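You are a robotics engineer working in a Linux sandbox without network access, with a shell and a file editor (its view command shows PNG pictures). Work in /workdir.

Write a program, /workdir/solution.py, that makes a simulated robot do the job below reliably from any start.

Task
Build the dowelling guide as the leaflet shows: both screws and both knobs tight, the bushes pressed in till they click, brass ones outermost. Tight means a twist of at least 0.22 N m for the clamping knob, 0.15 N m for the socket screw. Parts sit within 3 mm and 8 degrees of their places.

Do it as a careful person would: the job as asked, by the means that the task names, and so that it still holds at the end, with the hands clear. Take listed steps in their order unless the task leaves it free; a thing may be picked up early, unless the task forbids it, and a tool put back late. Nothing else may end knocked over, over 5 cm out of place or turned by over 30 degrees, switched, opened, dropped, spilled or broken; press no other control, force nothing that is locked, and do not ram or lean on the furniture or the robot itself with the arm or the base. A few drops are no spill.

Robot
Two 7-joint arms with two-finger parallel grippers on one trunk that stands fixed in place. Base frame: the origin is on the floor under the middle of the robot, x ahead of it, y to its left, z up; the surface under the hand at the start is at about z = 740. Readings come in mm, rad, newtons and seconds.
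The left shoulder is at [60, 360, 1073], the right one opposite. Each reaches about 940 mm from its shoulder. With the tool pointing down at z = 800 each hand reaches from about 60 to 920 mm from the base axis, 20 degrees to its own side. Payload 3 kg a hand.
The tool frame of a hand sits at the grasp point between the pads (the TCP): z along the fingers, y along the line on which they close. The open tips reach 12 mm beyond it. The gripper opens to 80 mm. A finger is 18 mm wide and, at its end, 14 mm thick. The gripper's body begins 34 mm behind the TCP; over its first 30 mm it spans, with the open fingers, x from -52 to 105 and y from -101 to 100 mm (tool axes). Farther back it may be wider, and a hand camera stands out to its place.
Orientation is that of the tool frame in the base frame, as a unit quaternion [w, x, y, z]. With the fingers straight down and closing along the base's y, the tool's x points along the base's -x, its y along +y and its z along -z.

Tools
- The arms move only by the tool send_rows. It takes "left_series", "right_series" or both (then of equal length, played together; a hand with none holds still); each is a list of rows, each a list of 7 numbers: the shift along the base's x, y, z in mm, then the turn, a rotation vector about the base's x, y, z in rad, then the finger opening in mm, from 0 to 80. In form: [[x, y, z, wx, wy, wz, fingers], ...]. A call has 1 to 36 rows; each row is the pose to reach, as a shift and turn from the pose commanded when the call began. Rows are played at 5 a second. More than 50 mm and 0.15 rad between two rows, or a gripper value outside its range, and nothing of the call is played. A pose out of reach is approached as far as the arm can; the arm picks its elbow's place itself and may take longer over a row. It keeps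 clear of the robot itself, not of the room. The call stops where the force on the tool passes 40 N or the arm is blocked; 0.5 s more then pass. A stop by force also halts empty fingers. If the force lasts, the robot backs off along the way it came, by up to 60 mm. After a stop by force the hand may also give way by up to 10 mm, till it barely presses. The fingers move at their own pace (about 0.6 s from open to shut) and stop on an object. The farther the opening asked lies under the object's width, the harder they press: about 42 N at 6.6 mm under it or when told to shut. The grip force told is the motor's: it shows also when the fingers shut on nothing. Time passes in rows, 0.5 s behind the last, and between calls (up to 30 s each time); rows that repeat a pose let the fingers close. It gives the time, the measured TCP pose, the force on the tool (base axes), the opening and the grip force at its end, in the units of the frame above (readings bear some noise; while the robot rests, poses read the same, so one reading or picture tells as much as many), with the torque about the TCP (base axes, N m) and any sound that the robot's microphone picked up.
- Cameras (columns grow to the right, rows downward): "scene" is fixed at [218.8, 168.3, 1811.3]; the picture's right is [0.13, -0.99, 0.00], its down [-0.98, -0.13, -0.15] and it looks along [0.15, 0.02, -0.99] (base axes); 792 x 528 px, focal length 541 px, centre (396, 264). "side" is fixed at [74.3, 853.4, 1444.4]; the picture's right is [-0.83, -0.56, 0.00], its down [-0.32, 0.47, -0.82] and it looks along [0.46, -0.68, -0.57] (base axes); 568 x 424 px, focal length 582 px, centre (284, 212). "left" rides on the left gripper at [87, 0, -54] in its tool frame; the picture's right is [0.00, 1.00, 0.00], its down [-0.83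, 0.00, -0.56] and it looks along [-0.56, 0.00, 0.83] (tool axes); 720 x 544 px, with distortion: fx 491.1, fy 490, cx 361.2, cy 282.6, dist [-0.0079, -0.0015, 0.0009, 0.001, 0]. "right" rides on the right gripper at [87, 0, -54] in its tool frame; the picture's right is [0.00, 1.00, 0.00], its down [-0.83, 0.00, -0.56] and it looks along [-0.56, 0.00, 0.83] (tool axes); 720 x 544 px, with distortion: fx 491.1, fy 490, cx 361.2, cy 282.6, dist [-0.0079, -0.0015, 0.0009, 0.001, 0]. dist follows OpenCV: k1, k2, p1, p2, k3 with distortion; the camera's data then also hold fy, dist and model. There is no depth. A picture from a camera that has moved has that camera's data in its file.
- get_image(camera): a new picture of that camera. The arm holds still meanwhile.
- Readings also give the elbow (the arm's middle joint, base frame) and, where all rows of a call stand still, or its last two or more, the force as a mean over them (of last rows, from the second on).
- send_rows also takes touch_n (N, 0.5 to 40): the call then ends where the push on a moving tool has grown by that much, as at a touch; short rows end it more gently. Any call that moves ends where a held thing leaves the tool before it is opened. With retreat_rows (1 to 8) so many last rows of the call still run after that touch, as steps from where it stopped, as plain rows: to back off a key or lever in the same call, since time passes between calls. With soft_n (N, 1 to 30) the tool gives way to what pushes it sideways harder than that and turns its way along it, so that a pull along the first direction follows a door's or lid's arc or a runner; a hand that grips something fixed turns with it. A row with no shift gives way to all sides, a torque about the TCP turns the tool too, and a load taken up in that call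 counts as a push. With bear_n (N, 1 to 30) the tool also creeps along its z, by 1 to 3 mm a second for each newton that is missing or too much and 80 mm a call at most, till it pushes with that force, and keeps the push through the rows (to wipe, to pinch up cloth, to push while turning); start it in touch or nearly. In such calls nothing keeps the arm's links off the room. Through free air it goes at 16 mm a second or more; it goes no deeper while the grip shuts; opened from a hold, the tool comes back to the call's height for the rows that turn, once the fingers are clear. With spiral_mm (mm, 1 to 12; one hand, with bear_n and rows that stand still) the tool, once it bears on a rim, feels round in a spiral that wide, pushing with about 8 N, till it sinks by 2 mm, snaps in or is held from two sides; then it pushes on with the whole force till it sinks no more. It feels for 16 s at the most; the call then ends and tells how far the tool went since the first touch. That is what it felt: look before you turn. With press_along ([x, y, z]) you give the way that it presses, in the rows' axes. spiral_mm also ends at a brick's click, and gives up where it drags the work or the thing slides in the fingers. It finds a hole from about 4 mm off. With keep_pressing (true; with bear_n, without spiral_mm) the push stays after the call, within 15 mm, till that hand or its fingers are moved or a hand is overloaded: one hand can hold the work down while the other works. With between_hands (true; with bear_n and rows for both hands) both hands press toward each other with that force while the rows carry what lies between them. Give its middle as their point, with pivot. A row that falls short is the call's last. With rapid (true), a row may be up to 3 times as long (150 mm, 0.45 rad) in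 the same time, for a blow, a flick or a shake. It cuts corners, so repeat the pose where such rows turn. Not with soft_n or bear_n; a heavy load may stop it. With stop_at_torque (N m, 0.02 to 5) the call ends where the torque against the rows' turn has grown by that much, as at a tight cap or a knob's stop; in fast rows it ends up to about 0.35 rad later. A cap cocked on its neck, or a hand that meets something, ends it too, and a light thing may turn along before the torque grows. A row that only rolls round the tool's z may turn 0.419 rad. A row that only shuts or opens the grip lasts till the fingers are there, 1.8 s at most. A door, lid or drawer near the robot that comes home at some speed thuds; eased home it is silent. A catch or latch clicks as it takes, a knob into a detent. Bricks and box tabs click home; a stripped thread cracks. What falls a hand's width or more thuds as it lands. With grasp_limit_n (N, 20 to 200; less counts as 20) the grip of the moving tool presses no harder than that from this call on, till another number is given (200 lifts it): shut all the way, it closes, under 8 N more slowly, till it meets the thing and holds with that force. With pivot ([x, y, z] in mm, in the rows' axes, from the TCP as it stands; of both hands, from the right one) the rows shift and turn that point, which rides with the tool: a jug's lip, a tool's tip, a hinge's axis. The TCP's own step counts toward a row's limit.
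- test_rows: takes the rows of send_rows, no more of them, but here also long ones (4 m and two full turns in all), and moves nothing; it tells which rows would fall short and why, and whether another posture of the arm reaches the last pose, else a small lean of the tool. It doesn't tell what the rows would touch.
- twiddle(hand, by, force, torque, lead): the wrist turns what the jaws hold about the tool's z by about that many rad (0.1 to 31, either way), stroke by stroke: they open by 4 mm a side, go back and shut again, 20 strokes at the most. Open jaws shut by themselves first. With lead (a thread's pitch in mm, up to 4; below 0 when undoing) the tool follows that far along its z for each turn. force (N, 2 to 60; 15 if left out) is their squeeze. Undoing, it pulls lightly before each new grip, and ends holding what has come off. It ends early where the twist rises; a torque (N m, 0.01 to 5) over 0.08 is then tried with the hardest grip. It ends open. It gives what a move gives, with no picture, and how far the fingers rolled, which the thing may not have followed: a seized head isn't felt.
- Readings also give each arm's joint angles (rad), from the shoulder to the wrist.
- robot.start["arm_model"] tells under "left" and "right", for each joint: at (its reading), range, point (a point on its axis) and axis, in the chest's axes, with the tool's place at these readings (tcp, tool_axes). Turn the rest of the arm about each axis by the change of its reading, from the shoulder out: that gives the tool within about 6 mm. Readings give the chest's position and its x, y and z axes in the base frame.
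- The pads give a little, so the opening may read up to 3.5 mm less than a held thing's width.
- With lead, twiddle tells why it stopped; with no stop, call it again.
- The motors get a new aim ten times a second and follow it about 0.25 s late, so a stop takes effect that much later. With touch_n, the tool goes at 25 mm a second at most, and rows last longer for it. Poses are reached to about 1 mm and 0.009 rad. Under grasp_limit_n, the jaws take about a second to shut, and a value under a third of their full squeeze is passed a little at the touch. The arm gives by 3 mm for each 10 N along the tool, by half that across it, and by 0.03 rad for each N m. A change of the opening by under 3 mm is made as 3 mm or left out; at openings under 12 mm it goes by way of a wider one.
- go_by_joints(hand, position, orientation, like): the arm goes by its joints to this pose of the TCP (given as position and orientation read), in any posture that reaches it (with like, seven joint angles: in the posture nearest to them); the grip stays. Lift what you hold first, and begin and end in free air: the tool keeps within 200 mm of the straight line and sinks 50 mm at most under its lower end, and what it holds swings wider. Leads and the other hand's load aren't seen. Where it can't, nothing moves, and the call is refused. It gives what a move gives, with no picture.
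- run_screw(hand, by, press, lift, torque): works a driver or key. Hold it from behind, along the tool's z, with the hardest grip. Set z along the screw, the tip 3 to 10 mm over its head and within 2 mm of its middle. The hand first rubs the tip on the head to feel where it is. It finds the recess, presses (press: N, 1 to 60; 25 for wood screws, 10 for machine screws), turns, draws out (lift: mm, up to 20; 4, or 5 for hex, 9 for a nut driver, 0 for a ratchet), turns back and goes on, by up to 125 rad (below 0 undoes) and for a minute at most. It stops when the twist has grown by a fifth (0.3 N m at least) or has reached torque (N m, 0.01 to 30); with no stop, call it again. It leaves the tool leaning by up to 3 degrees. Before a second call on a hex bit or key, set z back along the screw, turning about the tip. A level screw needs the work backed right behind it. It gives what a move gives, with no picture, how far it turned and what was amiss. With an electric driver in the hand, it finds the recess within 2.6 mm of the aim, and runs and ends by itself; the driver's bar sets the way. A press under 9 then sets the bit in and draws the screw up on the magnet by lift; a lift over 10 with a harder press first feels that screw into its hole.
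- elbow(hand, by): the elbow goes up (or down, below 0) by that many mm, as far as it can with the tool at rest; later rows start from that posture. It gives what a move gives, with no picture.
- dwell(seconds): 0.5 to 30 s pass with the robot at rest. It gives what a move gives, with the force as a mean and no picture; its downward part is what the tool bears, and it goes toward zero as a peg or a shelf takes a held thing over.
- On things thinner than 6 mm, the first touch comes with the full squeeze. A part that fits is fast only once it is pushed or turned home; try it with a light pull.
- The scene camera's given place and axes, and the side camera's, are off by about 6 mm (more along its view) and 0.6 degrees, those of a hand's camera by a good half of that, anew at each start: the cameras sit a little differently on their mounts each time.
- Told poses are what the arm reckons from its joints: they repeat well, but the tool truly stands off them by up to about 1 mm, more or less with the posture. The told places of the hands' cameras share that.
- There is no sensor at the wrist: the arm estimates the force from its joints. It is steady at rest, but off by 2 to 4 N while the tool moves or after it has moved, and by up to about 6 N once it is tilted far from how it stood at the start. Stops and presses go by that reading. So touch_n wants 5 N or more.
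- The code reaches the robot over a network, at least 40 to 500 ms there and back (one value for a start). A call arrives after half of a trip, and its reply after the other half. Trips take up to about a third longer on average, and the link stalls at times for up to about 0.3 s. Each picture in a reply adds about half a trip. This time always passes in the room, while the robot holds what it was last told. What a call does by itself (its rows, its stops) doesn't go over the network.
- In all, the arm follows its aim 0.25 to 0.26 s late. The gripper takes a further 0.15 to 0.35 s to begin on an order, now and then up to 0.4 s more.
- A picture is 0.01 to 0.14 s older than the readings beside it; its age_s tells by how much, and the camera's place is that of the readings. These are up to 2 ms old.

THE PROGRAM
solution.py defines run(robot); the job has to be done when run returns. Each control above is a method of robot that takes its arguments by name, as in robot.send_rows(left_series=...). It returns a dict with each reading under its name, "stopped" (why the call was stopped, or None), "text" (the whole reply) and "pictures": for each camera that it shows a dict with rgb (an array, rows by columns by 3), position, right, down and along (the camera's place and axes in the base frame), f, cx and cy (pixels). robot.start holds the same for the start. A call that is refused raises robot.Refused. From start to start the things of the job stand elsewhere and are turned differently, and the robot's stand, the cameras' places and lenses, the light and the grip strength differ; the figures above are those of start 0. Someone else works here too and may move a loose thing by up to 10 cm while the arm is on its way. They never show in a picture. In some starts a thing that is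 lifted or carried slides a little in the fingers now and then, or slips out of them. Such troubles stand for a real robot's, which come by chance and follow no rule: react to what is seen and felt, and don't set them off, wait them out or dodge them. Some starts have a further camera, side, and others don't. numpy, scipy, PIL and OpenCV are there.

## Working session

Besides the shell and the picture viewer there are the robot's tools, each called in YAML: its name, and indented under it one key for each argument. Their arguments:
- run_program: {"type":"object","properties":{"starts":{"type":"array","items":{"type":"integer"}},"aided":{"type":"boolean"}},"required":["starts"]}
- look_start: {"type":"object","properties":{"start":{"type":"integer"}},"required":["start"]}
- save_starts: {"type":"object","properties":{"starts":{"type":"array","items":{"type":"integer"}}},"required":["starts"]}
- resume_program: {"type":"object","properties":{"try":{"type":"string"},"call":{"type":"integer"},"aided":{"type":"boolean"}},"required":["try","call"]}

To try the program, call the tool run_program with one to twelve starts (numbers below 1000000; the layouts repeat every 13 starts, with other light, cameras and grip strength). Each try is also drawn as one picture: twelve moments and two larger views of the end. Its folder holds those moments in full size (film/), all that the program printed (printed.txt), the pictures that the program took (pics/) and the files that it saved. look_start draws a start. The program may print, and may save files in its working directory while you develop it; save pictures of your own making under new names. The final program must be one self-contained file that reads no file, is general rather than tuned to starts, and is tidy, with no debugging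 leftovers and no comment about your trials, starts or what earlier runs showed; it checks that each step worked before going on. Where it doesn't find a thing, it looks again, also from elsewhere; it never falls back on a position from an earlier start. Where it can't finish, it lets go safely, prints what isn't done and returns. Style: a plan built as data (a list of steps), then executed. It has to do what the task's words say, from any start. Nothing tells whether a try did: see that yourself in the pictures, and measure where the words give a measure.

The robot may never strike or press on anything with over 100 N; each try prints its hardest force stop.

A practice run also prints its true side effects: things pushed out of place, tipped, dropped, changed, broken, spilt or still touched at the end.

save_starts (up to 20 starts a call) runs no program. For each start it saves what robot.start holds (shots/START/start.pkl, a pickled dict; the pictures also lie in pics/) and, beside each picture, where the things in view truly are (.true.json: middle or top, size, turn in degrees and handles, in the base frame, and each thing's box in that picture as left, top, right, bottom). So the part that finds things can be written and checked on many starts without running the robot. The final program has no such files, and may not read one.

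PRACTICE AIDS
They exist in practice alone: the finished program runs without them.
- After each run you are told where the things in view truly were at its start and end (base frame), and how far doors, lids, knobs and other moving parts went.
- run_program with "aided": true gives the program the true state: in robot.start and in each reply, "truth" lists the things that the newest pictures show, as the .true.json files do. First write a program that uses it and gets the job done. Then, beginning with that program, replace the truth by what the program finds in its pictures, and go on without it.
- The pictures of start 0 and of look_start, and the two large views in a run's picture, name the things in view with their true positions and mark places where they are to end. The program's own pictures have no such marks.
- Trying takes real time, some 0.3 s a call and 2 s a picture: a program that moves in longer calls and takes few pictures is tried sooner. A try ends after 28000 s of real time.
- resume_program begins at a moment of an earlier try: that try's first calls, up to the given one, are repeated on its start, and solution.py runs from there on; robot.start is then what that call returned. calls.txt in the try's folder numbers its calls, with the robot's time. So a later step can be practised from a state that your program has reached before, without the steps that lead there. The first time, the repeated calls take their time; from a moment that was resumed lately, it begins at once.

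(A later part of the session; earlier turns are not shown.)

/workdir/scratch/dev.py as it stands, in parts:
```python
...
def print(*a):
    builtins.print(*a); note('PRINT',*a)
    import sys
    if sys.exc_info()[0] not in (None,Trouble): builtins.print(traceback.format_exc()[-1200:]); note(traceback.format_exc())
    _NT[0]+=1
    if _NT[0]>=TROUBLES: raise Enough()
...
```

run_program:
  starts: [180,185,192,186,188,189,184,191]

```text
start 180: the program ran to its end; ended at 1805 s after 893 calls; force stops 4, the hardest at 47 N; side effects: none; picture: runs/047_start180/film.png
truly, at the start (base frame, mm): dowelling guide base middle [481.0, 65.0, 788.0], turned -90.0 degrees; aluminium stop bar middle [590.0, 47.0, 761.0], turned 70.0 degrees; blue guide plate middle [382.0, 65.0, 757.0], turned -90.0 degrees; spacer block middle [252.0, 50.0, 754.0], turned -141.0 degrees; wide washer middle [492.0, 250.0, 767.0], turned -90.0 degrees; spacer block middle [261.0, -65.0, 758.0], turned -62.0 degrees; wide washer middle [548.0, 250.0, 767.0], turned -90.0 degrees; clamping knob middle [346.0, 297.0, 765.0], turned 134.0 degrees; socket screw middle [565.0, -55.0, 757.0], turned -51.0 degrees; clamping knob middle [305.0, -157.0, 765.0], turned -31.0 degrees; socket screw middle [250.0, -125.0, 747.0], turned 147.0 degrees; brass bush middle [569.0, 207.0, 762.0], turned 21.0 degrees; steel bush middle [513.0, 202.0, 762.0], turned 28.0 degrees; steel bush middle [383.0, -115.0, 762.0], turned -98.0 degrees; brass bush middle [262.0, 327.0, 749.0], turned 7.0 degrees; t-handle hex key middle [582.0, -125.0, 810.0], turned -90.0 degrees
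truly, at the end (base frame, mm): dowelling guide base middle [482.0, 70.0, 788.0], turned -92.0 degrees; aluminium stop bar middle [510.0, 69.0, 784.0], turned 89.0 degrees; blue guide plate middle [462.0, 70.0, 805.0], turned -92.0 degrees; spacer block middle [465.0, 156.0, 789.0], turned -1.0 degrees; wide washer middle [464.0, 156.0, 811.0], turned -136.0 degrees; spacer block middle [460.0, -16.0, 789.0], turned -91.0 degrees; wide washer middle [460.0, -15.0, 811.0], turned 150.0 degrees; clamping knob middle [464.0, 156.0, 825.0], turned 91.0 degrees; socket screw middle [509.0, 23.0, 785.0], turned -10.0 degrees; clamping knob middle [460.0, -16.0, 825.0], turned -35.0 degrees; socket screw middle [511.0, 115.0, 785.0], turned -83.0 degrees; brass bush middle [463.0, 124.0, 810.0], turned -35.0 degrees; steel bush middle [462.0, 88.0, 810.0], turned 57.0 degrees; steel bush middle [461.0, 52.0, 810.0], turned -113.0 degrees; brass bush middle [460.0, 16.0, 810.0], turned -159.0 degrees; cork rubbing block middle [372.0, 473.0, 758.0], turned -82.0 degrees
set a socket screw in the bar: the socket screw slipped out of the right hand
The dowelling guide is built.

start 185: the program ran to its end; ended at 1624 s after 935 calls; force stops 3, the hardest at 46 N; side effects: none; picture: runs/047_start185/film.png
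truly, at the start (base frame, mm): dowelling guide base middle [481.0, 115.0, 788.0], turned -90.0 degrees; aluminium stop bar middle [575.0, 115.0, 761.0], turned -90.0 degrees; blue guide plate middle [382.0, 115.0, 757.0], turned -90.0 degrees; spacer block middle [269.0, 324.0, 761.0], turned 65.0 degrees; wide washer middle [492.0, 300.0, 767.0], turned -90.0 degrees; spacer block middle [310.0, -50.0, 763.0], turned -85.0 degrees; wide washer middle [548.0, 300.0, 767.0], turned -90.0 degrees; clamping knob middle [365.0, 260.0, 765.0], turned 94.0 degrees; socket screw middle [643.0, 145.0, 745.0], turned 52.0 degrees; clamping knob middle [646.0, -1.0, 755.0], turned -103.0 degrees; socket screw middle [262.0, 143.0, 748.0], turned -54.0 degrees; brass bush middle [581.0, 230.0, 762.0], turned -57.0 degrees; steel bush middle [265.0, -58.0, 753.0], turned 127.0 degrees; steel bush middle [239.0, 11.0, 750.0], turned 15.0 degrees; brass bush middle [263.0, 184.0, 753.0], turned -29.0 degrees; t-handle hex key middle [582.0, -75.0, 810.0], turned -90.0 degrees
truly, at the end (base frame, mm): dowelling guide base middle [482.0, 114.0, 788.0], turned -92.0 degrees; aluminium stop bar middle [509.0, 113.0, 784.0], turned -92.0 degrees; blue guide plate middle [462.0, 114.0, 805.0], turned -92.0 degrees; spacer block middle [465.0, 200.0, 789.0], turned -2.0 degrees; wide washer middle [464.0, 200.0, 811.0], turned 173.0 degrees; spacer block middle [459.0, 29.0, 789.0], turned -2.0 degrees; wide washer middle [458.0, 29.0, 811.0], turned -180.0 degrees; clamping knob middle [465.0, 201.0, 825.0], turned 91.0 degrees; socket screw middle [508.0, 67.0, 785.0], turned 125.0 degrees; clamping knob middle [459.0, 29.0, 825.0], turned 29.0 degrees; socket screw middle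 [511.0, 159.0, 785.0], turned -32.0 degrees; brass bush middle [463.0, 168.0, 810.0], turned -115.0 degrees; steel bush middle [461.0, 96.0, 810.0], turned 141.0 degrees; steel bush middle [462.0, 132.0, 810.0], turned -23.0 degrees; brass bush middle [460.0, 60.0, 810.0], turned -97.0 degrees; pale filler stick middle [366.0, 457.0, 765.0], turned 90.0 degrees
set a knob on its stud: the fingers shut to 40.5 mm on the knob
press a brass bush in: the brass bush slipped out of the right hand
The dowelling guide is built.

start 192: the program ran to its end; ended at 2329 s after 1176 calls; force stops 4, the hardest at 45 N; side effects: none; picture: runs/047_start192/film.png
truly, at the start (base frame, mm): 
truly, at the end (base frame, mm): dowelling guide base middle [533.0, 13.0, 788.0], turned -91.0 degrees; aluminium stop bar middle [561.0, 12.0, 784.0], turned -91.0 degrees; blue guide plate middle [513.0, 13.0, 805.0], turned -92.0 degrees; spacer block middle [516.0, 99.0, 789.0], turned -1.0 degrees; wide washer middle [516.0, 99.0, 811.0], turned 124.0 degrees; spacer block middle [511.0, -73.0, 789.0], turned -91.0 degrees; wide washer middle [511.0, -73.0, 811.0], turned -163.0 degrees; clamping knob middle [515.0, 99.0, 825.0], turned 150.0 degrees; socket screw middle [560.0, -34.0, 785.0], turned 96.0 degrees; clamping knob middle [511.0, -73.0, 825.0], turned 84.0 degrees; socket screw middle [562.0, 58.0, 785.0], turned -26.0 degrees; brass bush middle [515.0, 67.0, 810.0], turned -23.0 degrees; steel bush middle [513.0, -5.0, 810.0], turned -165.0 degrees; steel bush middle [514.0, 31.0, 810.0], turned -110.0 degrees; brass bush middle [512.0, -41.0, 810.0], turned -115.0 degrees; cork rubbing block middle [422.0, 423.0, 758.0], turned -82.0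 degrees
lay the stop bar in the recess: the stop bar does not sit in its place
The dowelling guide is built.

start 186: the program ran to its end; ended at 2508 s after 1175 calls; force stops 3, the hardest at 45 N; side effects: none; picture: runs/047_start186/film.png
truly, at the start (base frame, mm): dowelling guide base middle [531.0, -85.0, 788.0], turned -90.0 degrees; aluminium stop bar middle [641.0, -48.0, 761.0], turned 54.0 degrees; blue guide plate middle [432.0, -85.0, 757.0], turned -90.0 degrees; spacer block middle [341.0, 48.0, 763.0], turned 158.0 degrees; wide washer middle [542.0, 100.0, 767.0], turned -90.0 degrees; spacer block middle [359.0, -190.0, 763.0], turned -10.0 degrees; wide washer middle [598.0, 100.0, 767.0], turned -90.0 degrees; clamping knob middle [405.0, 146.0, 765.0], turned 76.0 degrees; socket screw middle [672.0, -143.0, 748.0], turned -99.0 degrees; clamping knob middle [342.0, -247.0, 765.0], turned -117.0 degrees; socket screw middle [542.0, -231.0, 757.0], turned -30.0 degrees; brass bush middle [604.0, 51.0, 762.0], turned -111.0 degrees; steel bush middle [290.0, -77.0, 750.0], turned -14.0 degrees; steel bush middle [334.0, -147.0, 762.0], turned -95.0 degrees; brass bush middle [665.0, -208.0, 753.0], turned -107.0 degrees; t-handle hex key middle [632.0, -275.0, 810.0], turned -90.0 degrees
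truly, at the end (base frame, mm): dowelling guide base middle [533.0, -83.0, 788.0], turned -91.0 degrees; aluminium stop bar middle [561.0, -83.0, 784.0], turned 89.0 degrees; blue guide plate middle [512.0, -82.0, 805.0], turned -91.0 degrees; spacer block middle [514.0, 4.0, 789.0], turned 178.0 degrees; wide washer middle [514.0, 3.0, 811.0], turned 120.0 degrees; spacer block middle [511.0, -169.0, 789.0], turned -1.0 degrees; wide washer middle [511.0, -169.0, 811.0], turned 156.0 degrees; clamping knob middle [514.0, 4.0, 825.0], turned 94.0 degrees; socket screw middle [561.0, -37.0, 785.0], turned 23.0 degrees; clamping knob middle [511.0, -168.0, 825.0], turned -148.0 degrees; socket screw middle [560.0, -129.0, 785.0], turned -34.0 degrees; brass bush middle [511.0, -136.0, 810.0], turned -159.0 degrees; steel bush middle [512.0, -100.0, 810.0], turned 80.0 degrees; steel bush middle [513.0, -64.0, 810.0], turned -54.0 degrees; brass bush middle [513.0, -28.0, 810.0], turned -99.0 degrees; caddy middle [492.0, -451.0, 755.0], turned -90.0 degrees
set a socket screw in the bar: the right hand did not get to its place: stopped in row 7 (left hand): the held thing left the tool; the commanded pose is now the measured one
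set a socket screw in the bar: the socket screw slipped out of the left hand
press a brass bush in: the brass bush slipped out of the left hand
press a brass bush in: the brass bush slipped out of the right hand
The dowelling guide is built.

start 188: the program ran to its end; ended at 1402 s after 816 calls; force stops 2, the hardest at 45 N; side effects: none; picture: runs/047_start188/film.png
truly, at the start (base frame, mm): dowelling guide base middle [531.0, -35.0, 788.0], turned -90.0 degrees; aluminium stop bar middle [625.0, -35.0, 761.0], turned -90.0 degrees; blue guide plate middle [432.0, -35.0, 757.0], turned -90.0 degrees; spacer block middle [308.0, 103.0, 754.0], turned -94.0 degrees; wide washer middle [542.0, 150.0, 767.0], turned -90.0 degrees; spacer block middle [425.0, -209.0, 763.0], turned 33.0 degrees; wide washer middle [598.0, 150.0, 767.0], turned -90.0 degrees; clamping knob middle [315.0, 183.0, 756.0], turned 82.0 degrees; socket screw middle [540.0, -191.0, 757.0], turned 179.0 degrees; clamping knob middle [312.0, -114.0, 756.0], turned -88.0 degrees; socket screw middle [618.0, -146.0, 757.0], turned 92.0 degrees; brass bush middle [375.0, 170.0, 762.0], turned 78.0 degrees; steel bush middle [339.0, -2.0, 762.0], turned 79.0 degrees; steel bush middle [356.0, -43.0, 762.0], turned -90.0 degrees; brass bush middle [500.0, -172.0, 762.0], turned -55.0 degrees; t-handle hex key middle [632.0, -225.0, 810.0], turned -90.0 degrees
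truly, at the end (base frame, mm): dowelling guide base middle [529.0, -34.0, 788.0], turned -91.0 degrees; aluminium stop bar middle [557.0, -35.0, 784.0], turned -91.0 degrees; blue guide plate middle [508.0, -34.0, 805.0], turned -91.0 degrees; spacer block middle [511.0, 52.0, 789.0], turned 179.0 degrees; wide washer middle [510.0, 52.0, 811.0], turned 128.0 degrees; spacer block middle [507.0, -120.0, 789.0], turned 89.0 degrees; wide washer middle [507.0, -120.0, 811.0], turned 137.0 degrees; clamping knob middle [511.0, 52.0, 825.0], turned 85.0 degrees; socket screw middle [556.0, -81.0, 785.0], turned -124.0 degrees; clamping knob middle [507.0, -120.0, 825.0], turned -160.0 degrees; socket screw middle [558.0, 11.0, 785.0], turned -114.0 degrees; brass bush middle [507.0, -88.0, 810.0], turned 64.0 degrees; steel bush middle [508.0, -52.0, 810.0], turned 2.0 degrees; steel bush middle [509.0, -16.0, 810.0], turned -39.0 degrees; brass bush middle [510.0, 20.0, 810.0], turned -83.0 degrees; cork rubbing block middle [422.0, 373.0, 758.0], turned -82.0 degrees
The dowelling guide is built.

start 189: the program ran to its end; ended at 1435 s after 844 calls; force stops 4, the hardest at 46 N; side effects: none; picture: runs/047_start189/film.png
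truly, at the start (base frame, mm): dowelling guide base middle [531.0, 65.0, 788.0], turned -90.0 degrees; aluminium stop bar middle [625.0, 65.0, 761.0], turned -90.0 degrees; blue guide plate middle [432.0, 65.0, 757.0], turned -90.0 degrees; spacer block middle [350.0, 266.0, 763.0], turned 83.0 degrees; wide washer middle [542.0, 250.0, 767.0], turned -90.0 degrees; spacer block middle [365.0, -3.0, 763.0], turned 12.0 degrees; wide washer middle [598.0, 250.0, 767.0], turned -90.0 degrees; clamping knob middle [409.0, 287.0, 765.0], turned -46.0 degrees; socket screw middle [604.0, -47.0, 757.0], turned 46.0 degrees; clamping knob middle [438.0, -84.0, 765.0], turned 44.0 degrees; socket screw middle [671.0, 62.0, 746.0], turned -77.0 degrees; brass bush middle [419.0, -170.0, 762.0], turned 133.0 degrees; steel bush middle [501.0, 205.0, 762.0], turned -67.0 degrees; steel bush middle [330.0, 95.0, 762.0], turned 5.0 degrees; brass bush middle [427.0, 198.0, 762.0], turned -94.0 degrees; t-handle hex key middle [632.0, -125.0, 810.0], turned -90.0 degrees
truly, at the end (base frame, mm): dowelling guide base middle [535.0, 67.0, 788.0], turned -91.0 degrees; aluminium stop bar middle [563.0, 67.0, 784.0], turned -91.0 degrees; blue guide plate middle [515.0, 67.0, 805.0], turned -91.0 degrees; spacer block middle [516.0, 154.0, 789.0], turned 89.0 degrees; wide washer middle [516.0, 154.0, 811.0], turned 148.0 degrees; spacer block middle [513.0, -18.0, 789.0], turned 90.0 degrees; wide washer middle [513.0, -19.0, 811.0], turned -147.0 degrees; clamping knob middle [516.0, 153.0, 825.0], turned -122.0 degrees; socket screw middle [562.0, 21.0, 785.0], turned -116.0 degrees; clamping knob middle [513.0, -19.0, 825.0], turned 91.0 degrees; socket screw middle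 [563.0, 113.0, 785.0], turned -57.0 degrees; brass bush middle [514.0, 13.0, 810.0], turned 156.0 degrees; steel bush middle [515.0, 85.0, 810.0], turned 115.0 degrees; steel bush middle [514.0, 49.0, 810.0], turned 18.0 degrees; brass bush middle [516.0, 121.0, 810.0], turned -110.0 degrees; cork rubbing block middle [422.0, 473.0, 758.0], turned -82.0 degrees
put a spacer on its stud: the spacer slipped out of the left hand
set a knob on its stud: the knob is no longer where it was
The dowelling guide is built.

start 184: the program ran to its end; ended at 1503 s after 834 calls; force stops 5, the hardest at 46 N; side effects: none; picture: runs/047_start184/film.png
truly, at the start (base frame, mm): dowelling guide base middle [581.0, -85.0, 788.0], turned -90.0 degrees; aluminium stop bar middle [675.0, -85.0, 761.0], turned -90.0 degrees; blue guide plate middle [482.0, -85.0, 757.0], turned -90.0 degrees; spacer block middle [717.0, 129.0, 758.0], turned -151.0 degrees; wide washer middle [592.0, 100.0, 767.0], turned -90.0 degrees; spacer block middle [359.0, -296.0, 754.0], turned 177.0 degrees; wide washer middle [648.0, 100.0, 767.0], turned -90.0 degrees; clamping knob middle [471.0, 154.0, 765.0], turned -150.0 degrees; socket screw middle [489.0, -217.0, 757.0], turned -173.0 degrees; clamping knob middle [340.0, -142.0, 759.0], turned -93.0 degrees; socket screw middle [567.0, 62.0, 757.0], turned 61.0 degrees; brass bush middle [496.0, 82.0, 762.0], turned 37.0 degrees; steel bush middle [425.0, 87.0, 762.0], turned -16.0 degrees; steel bush middle [435.0, -195.0, 762.0], turned 89.0 degrees; brass bush middle [603.0, 50.0, 762.0], turned -112.0 degrees; dark filler stick middle [466.0, 207.0, 765.0], turned 90.0 degrees
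truly, at the end (base frame, mm): dowelling guide base middle [585.0, -79.0, 788.0], turned -90.0 degrees; aluminium stop bar middle [613.0, -80.0, 784.0], turned -90.0 degrees; blue guide plate middle [565.0, -79.0, 805.0], turned -90.0 degrees; spacer block middle [566.0, 6.0, 789.0], turned -91.0 degrees; wide washer middle [565.0, 7.0, 811.0], turned 105.0 degrees; spacer block middle [564.0, -165.0, 789.0], turned 91.0 degrees; wide washer middle [564.0, -165.0, 811.0], turned -149.0 degrees; clamping knob middle [565.0, 7.0, 825.0], turned 151.0 degrees; socket screw middle [613.0, -34.0, 785.0], turned -81.0 degrees; clamping knob middle [564.0, -165.0, 825.0], turned -79.0 degrees; socket screw middle [613.0, -126.0, 785.0], turned -123.0 degrees; brass bush middle [565.0, -133.0, 810.0], turned 38.0 degrees; steel bush middle [565.0, -97.0, 810.0], turned -20.0 degrees; steel bush middle [565.0, -61.0, 810.0], turned 145.0 degrees; brass bush middle [565.0, -25.0, 810.0], turned -35.0 degrees; caddy middle [542.0, -451.0, 755.0], turned -90.0 degrees
The dowelling guide is built.

start 191: the program ran to its end; ended at 1352 s after 753 calls; force stops 4, the hardest at 46 N; side effects: none; picture: runs/047_start191/film.png
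truly, at the start (base frame, mm): dowelling guide base middle [581.0, -35.0, 788.0], turned -90.0 degrees; aluminium stop bar middle [675.0, -35.0, 761.0], turned -90.0 degrees; blue guide plate middle [482.0, -35.0, 757.0], turned -90.0 degrees; spacer block middle [418.0, 78.0, 763.0], turned 122.0 degrees; wide washer middle [592.0, 150.0, 767.0], turned -90.0 degrees; spacer block middle [409.0, -234.0, 763.0], turned -174.0 degrees; wide washer middle [648.0, 150.0, 767.0], turned -90.0 degrees; clamping knob middle [519.0, 116.0, 765.0], turned -163.0 degrees; socket screw middle [594.0, -271.0, 757.0], turned -124.0 degrees; clamping knob middle [411.0, -8.0, 765.0], turned -41.0 degrees; socket screw middle [481.0, -243.0, 757.0], turned 33.0 degrees; brass bush middle [697.0, 63.0, 762.0], turned -21.0 degrees; steel bush middle [647.0, 101.0, 762.0], turned 150.0 degrees; steel bush middle [436.0, -169.0, 762.0], turned -126.0 degrees; brass bush middle [763.0, -91.0, 750.0], turned 158.0 degrees; t-handle hex key middle [682.0, -225.0, 810.0], turned -90.0 degrees
truly, at the end (base frame, mm): dowelling guide base middle [580.0, -35.0, 788.0], turned -90.0 degrees; aluminium stop bar middle [607.0, -35.0, 784.0], turned -90.0 degrees; blue guide plate middle [560.0, -34.0, 805.0], turned -90.0 degrees; wide washer middle [560.0, 52.0, 811.0], turned 113.0 degrees; spacer block middle [559.0, -121.0, 789.0], turned -178.0 degrees; wide washer middle [559.0, -121.0, 811.0], turned 152.0 degrees; clamping knob middle [560.0, 51.0, 825.0], turned 151.0 degrees; socket screw middle [607.0, -81.0, 785.0], turned 32.0 degrees; clamping knob middle [559.0, -121.0, 825.0], turned -88.0 degrees; socket screw middle [608.0, 11.0, 785.0], turned -109.0 degrees;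 brass bush middle [560.0, 20.0, 810.0], turned -32.0 degrees; steel bush middle [560.0, -16.0, 810.0], turned -172.0 degrees; steel bush middle [559.0, -52.0, 810.0], turned -82.0 degrees; brass bush middle [559.0, -88.0, 810.0], turned -21.0 degrees; cork rubbing block middle [472.0, 373.0, 758.0], turned -82.0 degrees; beeswax tin middle [400.0, 369.0, 757.0], turned -80.0 degrees
The dowelling guide is built.
```

```bash
cd /workdir && md5sum solution.py scratch/sol_047.py && ls runs/047_start191 runs/047_start191/film && ls runs/047_start191/pics | tail -5
```

```text
9dc73ab65d6c76fee60ee7a0b2ee1914  solution.py
9dc73ab65d6c76fee60ee7a0b2ee1914  scratch/sol_047.py
runs/047_start191:
calls.txt
film
film.png
pics
printed.txt
solution.py

runs/047_start191/film:
00_0s.png
01_39s.png
02_73s.png
03_145s.png
04_219s.png
05_306s.png
06_472s.png
07_651s.png
08_850s.png
09_993s.png
10_1161s.png
11_1352s.png
791_left.png
796_left.json
796_left.png
808_right.json
808_right.png
```

View /workdir/runs/047_start191/film.png

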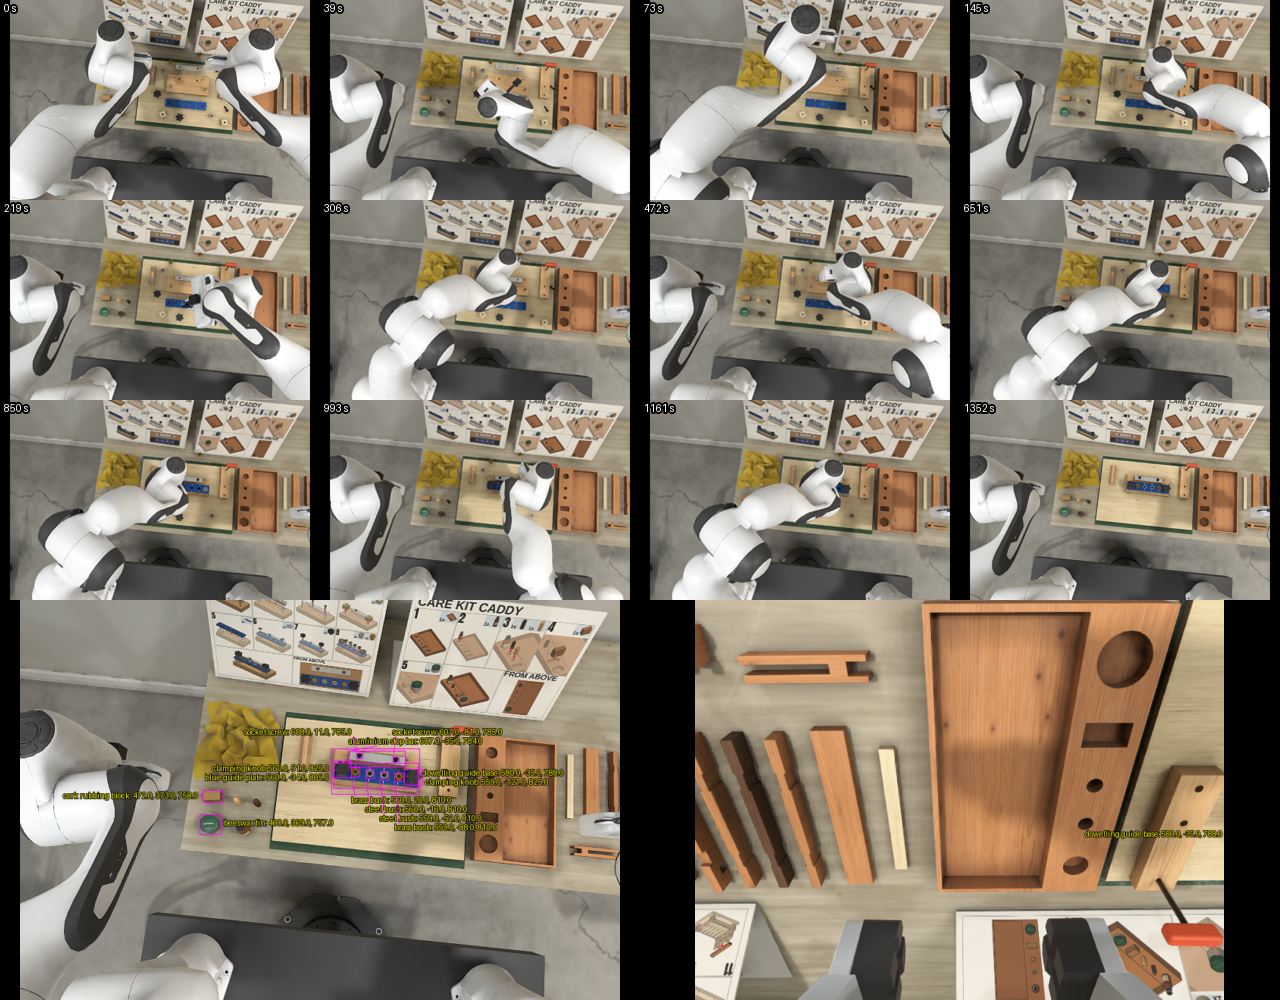

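```bash
cd /workdir && python3 - <<'E'
import glob,cv2,numpy as np
f=sorted(glob.glob('runs/047_start191/pics/*.png'),key=lambda s:int(s.split('/')[-1].split('_')[0]))
print(len(f),[x.split('/')[-1] for x in f[60:100]])
pick=[f[int(len(f)*s)] for s in (0.47,0.52,0.56,0.6)]+f[-2:]
ims=[cv2.putText(cv2.resize(cv2.imread(p),(540,408)),p.split('/')[-1],(5,20),0,0.6,(0,0,255),2) for p in pick]
cv2.imwrite('scratch/o.png',np.vstack([np.hstack(ims[:3]),np.hstack(ims[3:])]))
E
```

```text
146 ['245_left.png', '251_right.png', '289_right.png', '293_right.png', '299_right.png', '302_right.png', '304_right.png', '309_right.png', '312_right.png', '314_right.png', '319_right.png', '322_right.png', '324_right.png', '330_right.png', '333_right.png', '339_right.png', '342_right.png', '344_right.png', '350_right.png', '355_left.png', '361_left.png', '364_left.png', '366_left.png', '371_left.png', '375_left.png', '380_left.png', '383_left.png', '386_left.png', '392_left.png', '396_left.png', '401_left.png', '404_left.png', '406_left.png', '413_left.png', '416_left.png', '421_left.png', '424_left.png', '426_left.png', '431_left.png', '435_left.png']
```

View /workdir/scratch/o.png

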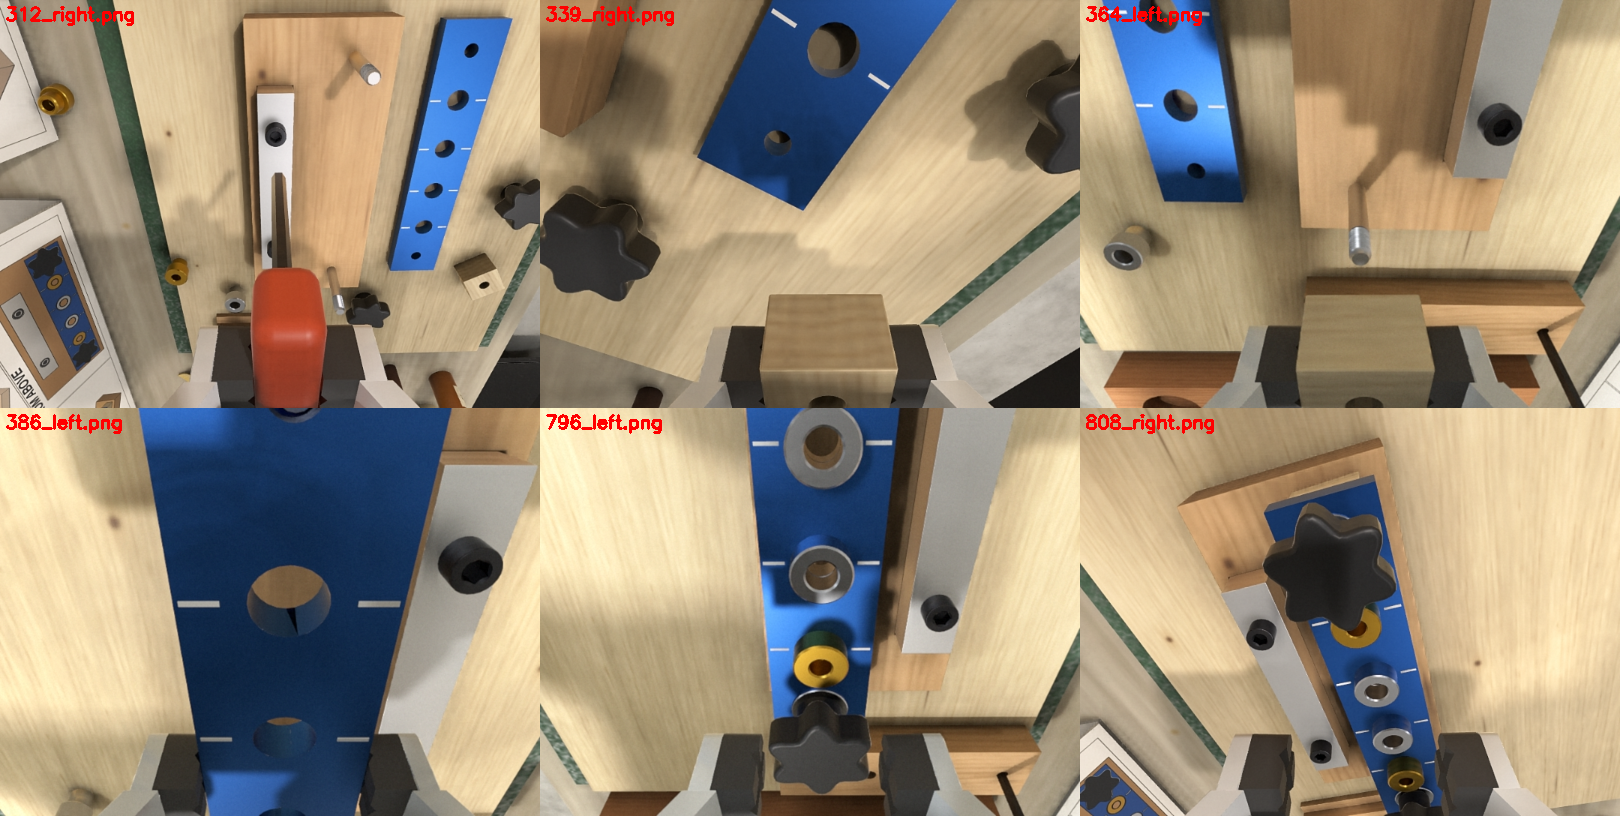

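```bash
cd /workdir && head -c 600 runs/047_start192/calls.txt; echo; grep -n "run_screw" runs/047_start192/calls.txt | cut -c1-300; for r in runs/047_*; do echo "$r snaps $(grep -c -i -E 'snap|click' $r/calls.txt) thuds $(grep -c -i thud $r/calls.txt) run_screw $(grep -c run_screw $r/calls.txt) noclick $(grep -c 'no click' $r/printed.txt)"; done
```

```text
1 2.2 s send_rows
2 2.5 s get_image
3 2.8 s get_image
4 7.1 s send_rows
5 7.3 s get_image
6 10.4 s send_rows
7 10.6 s get_image
8 12.7 s send_rows
9 12.9 s get_image
10 16.4 s send_rows
11 16.6 s get_image
12 19.7 s send_rows
13 19.9 s get_image
14 26.4 s send_rows
15 26.6 s get_image
16 29.7 s send_rows
17 29.9 s get_image
18 32.0 s send_rows
19 32.2 s get_image
20 35.7 s send_rows
21 35.9 s get_image
22 39.0 s send_rows
23 39.2 s get_image
24 40.6 s test_rows
25 45.9 s send_rows
26 49.3 s send_rows
27 49.5 s get_image
28 50.9 s send_rows
29 51.2 s get_image
30 53.4 s send_rows
31 53.6 s get_
631:631 1319.3 s run_screw
640:640 1347.9 s run_screw
runs/047_start180 snaps 0 thuds 0 run_screw 2 noclick 0
runs/047_start184 snaps 0 thuds 0 run_screw 2 noclick 0
runs/047_start185 snaps 0 thuds 0 run_screw 2 noclick 0
runs/047_start186 snaps 0 thuds 0 run_screw 2 noclick 0
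runs/047_start188 snaps 0 thuds 0 run_screw 2 noclick 0
runs/047_start189 snaps 0 thuds 0 run_screw 2 noclick 0
runs/047_start191 snaps 0 thuds 0 run_screw 2 noclick 0
runs/047_start192 snaps 0 thuds 0 run_screw 2 noclick 0
```

run_program:
  starts: [181,182,183,187,190,205,198,199]

```text
start 181: the program ran to its end; ended at 1322 s after 724 calls; force stops 3, the hardest at 44 N; side effects: none; picture: runs/048_start181/film.png
truly, at the start (base frame, mm): dowelling guide base middle [581.0, -85.0, 788.0], turned -90.0 degrees; aluminium stop bar middle [675.0, -85.0, 761.0], turned -90.0 degrees; blue guide plate middle [482.0, -85.0, 757.0], turned -90.0 degrees; spacer block middle [384.0, 49.0, 763.0], turned 113.0 degrees; wide washer middle [592.0, 100.0, 767.0], turned -90.0 degrees; spacer block middle [408.0, -279.0, 763.0], turned -110.0 degrees; wide washer middle [648.0, 100.0, 767.0], turned -90.0 degrees; clamping knob middle [475.0, 157.0, 765.0], turned -124.0 degrees; socket screw middle [370.0, -161.0, 753.0], turned 165.0 degrees; clamping knob middle [492.0, -303.0, 765.0], turned -86.0 degrees; socket screw middle [436.0, -141.0, 757.0], turned -131.0 degrees; brass bush middle [392.0, -88.0, 762.0], turned 0.0 degrees; steel bush middle [674.0, -183.0, 762.0], turned -124.0 degrees; steel bush middle [356.0, -281.0, 753.0], turned -103.0 degrees; brass bush middle [430.0, 30.0, 762.0], turned -21.0 degrees; t-handle hex key middle [682.0, -275.0, 810.0], turned -90.0 degrees
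truly, at the end (base frame, mm): dowelling guide base middle [584.0, -87.0, 788.0], turned -91.0 degrees; aluminium stop bar middle [612.0, -87.0, 784.0], turned -91.0 degrees; blue guide plate middle [563.0, -87.0, 805.0], turned -91.0 degrees; spacer block middle [565.0, -1.0, 789.0], turned 179.0 degrees; wide washer middle [564.0, -1.0, 811.0], turned 139.0 degrees; spacer block middle [562.0, -172.0, 789.0], turned -91.0 degrees; wide washer middle [563.0, -173.0, 811.0], turned 137.0 degrees; clamping knob middle [565.0, 0.0, 825.0], turned 154.0 degrees; socket screw middle [611.0, -133.0, 785.0], turned 70.0 degrees; clamping knob middle [562.0, -172.0, 825.0], turned -90.0 degrees; socket screw middle [612.0, -41.0, 785.0], turned -128.0 degrees; brass bush middle [563.0, -141.0, 810.0], turned 0.0 degrees; steel bush middle [563.0, -69.0, 810.0], turned 162.0 degrees; steel bush middle [563.0, -105.0, 810.0], turned -67.0 degrees; brass bush middle [564.0, -33.0, 810.0], turned -23.0 degrees; caddy middle [542.0, -451.0, 755.0], turned -90.0 degrees
The dowelling guide is built.

start 182: the program ran to its end; ended at 1336 s after 714 calls; force stops 2, the hardest at 43 N; side effects: none; picture: runs/048_start182/film.png
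truly, at the start (base frame, mm): dowelling guide base middle [481.0, 115.0, 788.0], turned -90.0 degrees; aluminium stop bar middle [576.0, 126.0, 761.0], turned -86.0 degrees; blue guide plate middle [382.0, 115.0, 757.0], turned -90.0 degrees; spacer block middle [345.0, 270.0, 763.0], turned -128.0 degrees; wide washer middle [492.0, 300.0, 767.0], turned -90.0 degrees; spacer block middle [620.0, -22.0, 754.0], turned 90.0 degrees; wide washer middle [548.0, 300.0, 767.0], turned -90.0 degrees; clamping knob middle [423.0, 313.0, 765.0], turned 9.0 degrees; socket screw middle [627.0, 123.0, 746.0], turned 168.0 degrees; clamping knob middle [286.0, 197.0, 765.0], turned -164.0 degrees; socket screw middle [332.0, -100.0, 757.0], turned -105.0 degrees; brass bush middle [265.0, 75.0, 753.0], turned -3.0 degrees; steel bush middle [263.0, -12.0, 753.0], turned 12.0 degrees; steel bush middle [530.0, 249.0, 762.0], turned 71.0 degrees; brass bush middle [324.0, -6.0, 762.0], turned -56.0 degrees; dark filler stick middle [366.0, 407.0, 765.0], turned 90.0 degrees
truly, at the end (base frame, mm): dowelling guide base middle [481.0, 116.0, 788.0], turned -91.0 degrees; aluminium stop bar middle [509.0, 116.0, 784.0], turned -91.0 degrees; blue guide plate middle [461.0, 116.0, 805.0], turned -91.0 degrees; spacer block middle [462.0, 202.0, 789.0], turned 178.0 degrees; wide washer middle [462.0, 202.0, 811.0], turned 177.0 degrees; spacer block middle [460.0, 30.0, 789.0], turned -91.0 degrees; wide washer middle [460.0, 31.0, 811.0], turned -178.0 degrees; clamping knob middle [462.0, 202.0, 825.0], turned -54.0 degrees; socket screw middle [508.0, 69.0, 785.0], turned -144.0 degrees; clamping knob middle [460.0, 30.0, 825.0], turned 142.0 degrees; socket screw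 middle [510.0, 161.0, 785.0], turned -115.0 degrees; brass bush middle [462.0, 170.0, 810.0], turned -25.0 degrees; steel bush middle [461.0, 98.0, 810.0], turned 9.0 degrees; steel bush middle [461.0, 134.0, 810.0], turned 59.0 degrees; brass bush middle [460.0, 62.0, 810.0], turned -83.0 degrees; pale filler stick middle [366.0, 457.0, 765.0], turned 90.0 degrees
The dowelling guide is built.

start 183: the program ran to its end; ended at 1476 s after 863 calls; force stops 3, the hardest at 45 N; side effects: none; picture: runs/048_start183/film.png
truly, at the start (base frame, mm): dowelling guide base middle [539.0, 47.0, 788.0], turned -79.0 degrees; aluminium stop bar middle [670.0, 105.0, 752.0], turned -92.0 degrees; blue guide plate middle [432.0, 65.0, 757.0], turned -90.0 degrees; spacer block middle [329.0, 210.0, 763.0], turned 40.0 degrees; wide washer middle [542.0, 250.0, 767.0], turned -90.0 degrees; spacer block middle [319.0, -165.0, 761.0], turned 107.0 degrees; wide washer middle [598.0, 250.0, 767.0], turned -90.0 degrees; clamping knob middle [474.0, 245.0, 765.0], turned -98.0 degrees; socket screw middle [296.0, -80.0, 746.0], turned -61.0 degrees; clamping knob middle [366.0, 40.0, 765.0], turned -173.0 degrees; socket screw middle [522.0, -92.0, 757.0], turned -108.0 degrees; brass bush middle [448.0, -149.0, 762.0], turned -112.0 degrees; steel bush middle [313.0, 298.0, 753.0], turned -65.0 degrees; steel bush middle [283.0, 143.0, 750.0], turned 68.0 degrees; brass bush middle [647.0, -38.0, 762.0], turned -90.0 degrees; cork rubbing block middle [422.0, 473.0, 758.0], turned -82.0 degrees
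truly, at the end (base frame, mm): dowelling guide base middle [533.0, 48.0, 788.0], turned -77.0 degrees; aluminium stop bar middle [561.0, 54.0, 784.0], turned -77.0 degrees; blue guide plate middle [513.0, 44.0, 805.0], turned -77.0 degrees; spacer block middle [495.0, 128.0, 789.0], turned 11.0 degrees; wide washer middle [495.0, 128.0, 811.0], turned -155.0 degrees; spacer block middle [533.0, -40.0, 789.0], turned 12.0 degrees; wide washer middle [533.0, -40.0, 811.0], turned -151.0 degrees; clamping knob middle [495.0, 127.0, 825.0], turned 171.0 degrees; socket screw middle [551.0, 99.0, 785.0], turned -49.0 degrees; clamping knob middle [533.0, -40.0, 825.0], turned 162.0 degrees; socket screw middle [571.0, 9.0, 785.0], turned 168.0 degrees; brass bush middle [525.0, -9.0, 810.0], turned -99.0 degrees; steel bush middle [510.0, 61.0, 810.0], turned -129.0 degrees; steel bush middle [517.0, 26.0, 810.0], turned 136.0 degrees; brass bush middle [502.0, 97.0, 810.0], turned -32.0 degrees; cork rubbing block middle [422.0, 473.0, 758.0], turned -82.0 degrees
put a spacer on its stud: the spacer does not sit in its place
The dowelling guide is built.

start 187: the program ran to its end; ended at 1441 s after 798 calls; force stops 4, the hardest at 47 N; side effects: none; picture: runs/048_start187/film.png
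truly, at the start (base frame, mm): dowelling guide base middle [531.0, 65.0, 788.0], turned -90.0 degrees; aluminium stop bar middle [643.0, 112.0, 761.0], turned -71.0 degrees; blue guide plate middle [432.0, 65.0, 757.0], turned -90.0 degrees; spacer block middle [313.0, 188.0, 758.0], turned 134.0 degrees; wide washer middle [542.0, 250.0, 767.0], turned -90.0 degrees; spacer block middle [299.0, 126.0, 753.0], turned 14.0 degrees; wide washer middle [598.0, 250.0, 767.0], turned -90.0 degrees; clamping knob middle [415.0, 299.0, 765.0], turned 45.0 degrees; socket screw middle [460.0, -170.0, 757.0], turned -179.0 degrees; clamping knob middle [447.0, -92.0, 765.0], turned 100.0 degrees; socket screw middle [611.0, -44.0, 757.0], turned -11.0 degrees; brass bush middle [284.0, 60.0, 750.0], turned -109.0 degrees; steel bush middle [338.0, -18.0, 762.0], turned 13.0 degrees; steel bush middle [460.0, 199.0, 762.0], turned 98.0 degrees; brass bush middle [673.0, 2.0, 753.0], turned -97.0 degrees; washer rest middle [570.0, 250.0, 759.0], turned 0.0 degrees
truly, at the end (base frame, mm): dowelling guide base middle [531.0, 63.0, 788.0], turned -90.0 degrees; aluminium stop bar middle [559.0, 63.0, 784.0], turned -90.0 degrees; blue guide plate middle [511.0, 64.0, 805.0], turned -90.0 degrees; spacer block middle [511.0, 149.0, 789.0], turned -2.0 degrees; wide washer middle [511.0, 149.0, 811.0], turned 142.0 degrees; spacer block middle [511.0, -23.0, 789.0], turned -88.0 degrees; wide washer middle [511.0, -22.0, 811.0], turned -160.0 degrees; clamping knob middle [511.0, 149.0, 825.0], turned -48.0 degrees; socket screw middle [559.0, 109.0, 785.0], turned -63.0 degrees; clamping knob middle [511.0, -23.0, 825.0], turned 91.0 degrees; socket screw middle [559.0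, 17.0, 785.0], turned -128.0 degrees; brass bush middle [511.0, 10.0, 810.0], turned -84.0 degrees; steel bush middle [511.0, 46.0, 810.0], turned -6.0 degrees; steel bush middle [511.0, 82.0, 810.0], turned -8.0 degrees; brass bush middle [511.0, 118.0, 810.0], turned 173.0 degrees; cork rubbing block middle [422.0, 473.0, 758.0], turned -82.0 degrees
The dowelling guide is built.

start 190: the program ran to its end; ended at 1373 s after 737 calls; force stops 4, the hardest at 46 N; side effects: none; picture: runs/048_start190/film.png
truly, at the start (base frame, mm): dowelling guide base middle [581.0, -85.0, 788.0], turned -90.0 degrees; aluminium stop bar middle [700.0, -84.0, 761.0], turned -96.0 degrees; blue guide plate middle [482.0, -85.0, 757.0], turned -90.0 degrees; spacer block middle [507.0, 56.0, 763.0], turned 14.0 degrees; wide washer middle [592.0, 100.0, 767.0], turned -90.0 degrees; spacer block middle [410.0, -176.0, 763.0], turned -175.0 degrees; wide washer middle [648.0, 100.0, 767.0], turned -90.0 degrees; clamping knob middle [530.0, 117.0, 765.0], turned -89.0 degrees; socket screw middle [651.0, 47.0, 757.0], turned 24.0 degrees; clamping knob middle [411.0, -45.0, 765.0], turned -76.0 degrees; socket screw middle [452.0, -293.0, 757.0], turned 98.0 degrees; brass bush middle [428.0, 123.0, 762.0], turned -27.0 degrees; steel bush middle [655.0, -63.0, 762.0], turned -103.0 degrees; steel bush middle [384.0, -302.0, 762.0], turned 133.0 degrees; brass bush middle [361.0, -145.0, 753.0], turned -83.0 degrees; t-handle hex key middle [682.0, -275.0, 810.0], turned -90.0 degrees
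truly, at the end (base frame, mm): dowelling guide base middle [583.0, -88.0, 788.0], turned -91.0 degrees; aluminium stop bar middle [611.0, -89.0, 784.0], turned -91.0 degrees; blue guide plate middle [563.0, -88.0, 805.0], turned -91.0 degrees; spacer block middle [564.0, -2.0, 789.0], turned -2.0 degrees; wide washer middle [564.0, -2.0, 811.0], turned 157.0 degrees; spacer block middle [562.0, -174.0, 789.0], turned 179.0 degrees; wide washer middle [562.0, -173.0, 811.0], turned 153.0 degrees; clamping knob middle [564.0, -2.0, 825.0], turned -148.0 degrees; socket screw middle [612.0, -43.0, 785.0], turned -156.0 degrees; clamping knob middle [562.0, -174.0, 825.0], turned -153.0 degrees; socket screw middle [611.0, -135.0, 785.0], turned -94.0 degrees; brass bush middle [564.0, -34.0, 810.0], turned -39.0 degrees; steel bush middle [564.0, -70.0, 810.0], turned 5.0 degrees; steel bush middle [563.0, -106.0, 810.0], turned 169.0 degrees; brass bush middle [562.0, -142.0, 810.0], turned -55.0 degrees; caddy middle [542.0, -451.0, 755.0], turned -90.0 degrees
The dowelling guide is built.

start 205: the program ran to its end; ended at 2562 s after 1196 calls; force stops 4, the hardest at 46 N; side effects: none; picture: runs/048_start205/film.png
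truly, at the start (base frame, mm): 
truly, at the end (base frame, mm): dowelling guide base middle [558.0, 6.0, 788.0], turned -110.0 degrees; aluminium stop bar middle [585.0, -4.0, 784.0], turned -110.0 degrees; blue guide plate middle [540.0, 12.0, 805.0], turned -110.0 degrees; spacer block middle [569.0, 93.0, 789.0], turned -20.0 degrees; wide washer middle [569.0, 93.0, 811.0], turned 156.0 degrees; spacer block middle [510.0, -68.0, 789.0], turned -110.0 degrees; wide washer middle [511.0, -68.0, 811.0], turned -168.0 degrees; clamping knob middle [569.0, 93.0, 825.0], turned 113.0 degrees; socket screw middle [569.0, -47.0, 785.0], turned -148.0 degrees; clamping knob middle [510.0, -68.0, 825.0], turned -58.0 degrees; socket screw middle [600.0, 39.0, 785.0], turned 87.0 degrees; brass bush middle [558.0, 63.0, 810.0], turned 48.0 degrees; steel bush middle [534.0, -5.0, 810.0], turned -179.0 degrees; steel bush middle [546.0, 29.0, 810.0], turned -132.0 degrees; brass bush middle [521.0, -38.0, 810.0], turned 77.0 degrees; cork rubbing block middle [422.0, 423.0, 758.0], turned -82.0 degrees
press a brass bush in: the guide plate is no longer where it was
press a brass bush in: the brass bush slipped out of the right hand
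The dowelling guide is built.

start 198: the program ran to its end; ended at 1806 s after 946 calls; force stops 2, the hardest at 45 N; side effects: none; picture: runs/048_start198/film.png
truly, at the start (base frame, mm): dowelling guide base middle [481.0, 115.0, 788.0], turned -90.0 degrees; aluminium stop bar middle [575.0, 115.0, 761.0], turned -90.0 degrees; blue guide plate middle [382.0, 115.0, 757.0], turned -90.0 degrees; spacer block middle [269.0, 324.0, 761.0], turned 65.0 degrees; wide washer middle [492.0, 300.0, 767.0], turned -90.0 degrees; spacer block middle [310.0, -50.0, 763.0], turned -85.0 degrees; wide washer middle [548.0, 300.0, 767.0], turned -90.0 degrees; clamping knob middle [365.0, 260.0, 765.0], turned 93.0 degrees; socket screw middle [643.0, 145.0, 745.0], turned 52.0 degrees; clamping knob middle [646.0, -1.0, 755.0], turned -103.0 degrees; socket screw middle [262.0, 143.0, 748.0], turned -55.0 degrees; brass bush middle [581.0, 230.0, 762.0], turned -57.0 degrees; steel bush middle [265.0, -58.0, 753.0], turned 126.0 degrees; steel bush middle [239.0, 10.0, 750.0], turned 15.0 degrees; brass bush middle [263.0, 184.0, 753.0], turned -29.0 degrees; t-handle hex key middle [582.0, -75.0, 810.0], turned -90.0 degrees
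truly, at the end (base frame, mm): dowelling guide base middle [485.0, 115.0, 788.0], turned -91.0 degrees; aluminium stop bar middle [512.0, 114.0, 784.0], turned -91.0 degrees; blue guide plate middle [464.0, 116.0, 805.0], turned -91.0 degrees; spacer block middle [467.0, 201.0, 789.0], turned 88.0 degrees; wide washer middle [466.0, 202.0, 811.0], turned 171.0 degrees; spacer block middle [463.0, 30.0, 789.0], turned -1.0 degrees; wide washer middle [462.0, 29.0, 811.0], turned -165.0 degrees; clamping knob middle [467.0, 201.0, 825.0], turned 91.0 degrees; socket screw middle [511.0, 68.0, 785.0], turned 155.0 degrees; clamping knob middle [462.0, 29.0, 825.0], turned 91.0 degrees; socket screw middle [514.0, 160.0, 785.0], turned 75.0 degrees; brass bush middle [466.0, 170.0, 810.0], turned -114.0 degrees; steel bush middle [464.0, 98.0, 810.0], turned 123.0 degrees; steel bush middle [465.0, 134.0, 810.0], turned -84.0 degrees; brass bush middle [463.0, 62.0, 810.0], turned -69.0 degrees; pale filler stick middle [366.0, 457.0, 765.0], turned 90.0 degrees
set a socket screw in the bar: the socket screw slipped out of the right hand
set a knob on its stud: the knob does not sit in the fingers as it should
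The dowelling guide is built.

start 199: the program ran to its end; ended at 1667 s after 968 calls; force stops 5, the hardest at 77 N; side effects: none; picture: runs/048_start199/film.png
truly, at the start (base frame, mm): dowelling guide base middle [531.0, -85.0, 788.0], turned -90.0 degrees; aluminium stop bar middle [641.0, -48.0, 761.0], turned 54.0 degrees; blue guide plate middle [432.0, -85.0, 757.0], turned -90.0 degrees; spacer block middle [341.0, 48.0, 763.0], turned 158.0 degrees; wide washer middle [542.0, 100.0, 767.0], turned -90.0 degrees; spacer block middle [359.0, -190.0, 763.0], turned -10.0 degrees; wide washer middle [598.0, 100.0, 767.0], turned -90.0 degrees; clamping knob middle [405.0, 146.0, 765.0], turned 76.0 degrees; socket screw middle [672.0, -143.0, 748.0], turned -99.0 degrees; clamping knob middle [342.0, -247.0, 765.0], turned -117.0 degrees; socket screw middle [542.0, -231.0, 757.0], turned -30.0 degrees; brass bush middle [604.0, 51.0, 762.0], turned -111.0 degrees; steel bush middle [290.0, -77.0, 750.0], turned -14.0 degrees; steel bush middle [334.0, -147.0, 762.0], turned -95.0 degrees; brass bush middle [665.0, -208.0, 753.0], turned -107.0 degrees; t-handle hex key middle [632.0, -275.0, 810.0], turned -90.0 degrees
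truly, at the end (base frame, mm): dowelling guide base middle [533.0, -87.0, 788.0], turned -91.0 degrees; aluminium stop bar middle [561.0, -87.0, 784.0], turned 89.0 degrees; blue guide plate middle [513.0, -86.0, 805.0], turned -91.0 degrees; spacer block middle [514.0, 0.0, 789.0], turned 178.0 degrees; wide washer middle [514.0, 0.0, 811.0], turned -145.0 degrees; spacer block middle [511.0, -172.0, 789.0], turned -1.0 degrees; wide washer middle [511.0, -171.0, 811.0], turned -149.0 degrees; clamping knob middle [514.0, 0.0, 825.0], turned 82.0 degrees; socket screw middle [562.0, -41.0, 785.0], turned -115.0 degrees; clamping knob middle [511.0, -172.0, 825.0], turned -150.0 degrees; socket screw middle [560.0, -133.0, 785.0], turned -110.0 degrees; brass bush middle [514.0, -32.0, 810.0], turned -100.0 degrees; steel bush middle [512.0, -104.0, 810.0], turned -165.0 degrees; steel bush middle [513.0, -68.0, 810.0], turned -51.0 degrees; brass bush middle [512.0, -140.0, 810.0], turned -37.0 degrees; caddy middle [492.0, -451.0, 755.0], turned -90.0 degrees
set a knob on its stud: the knob is no longer where it was
press a steel bush in: the fingers shut to 16.2 mm on the steel bush
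The dowelling guide is built.
```

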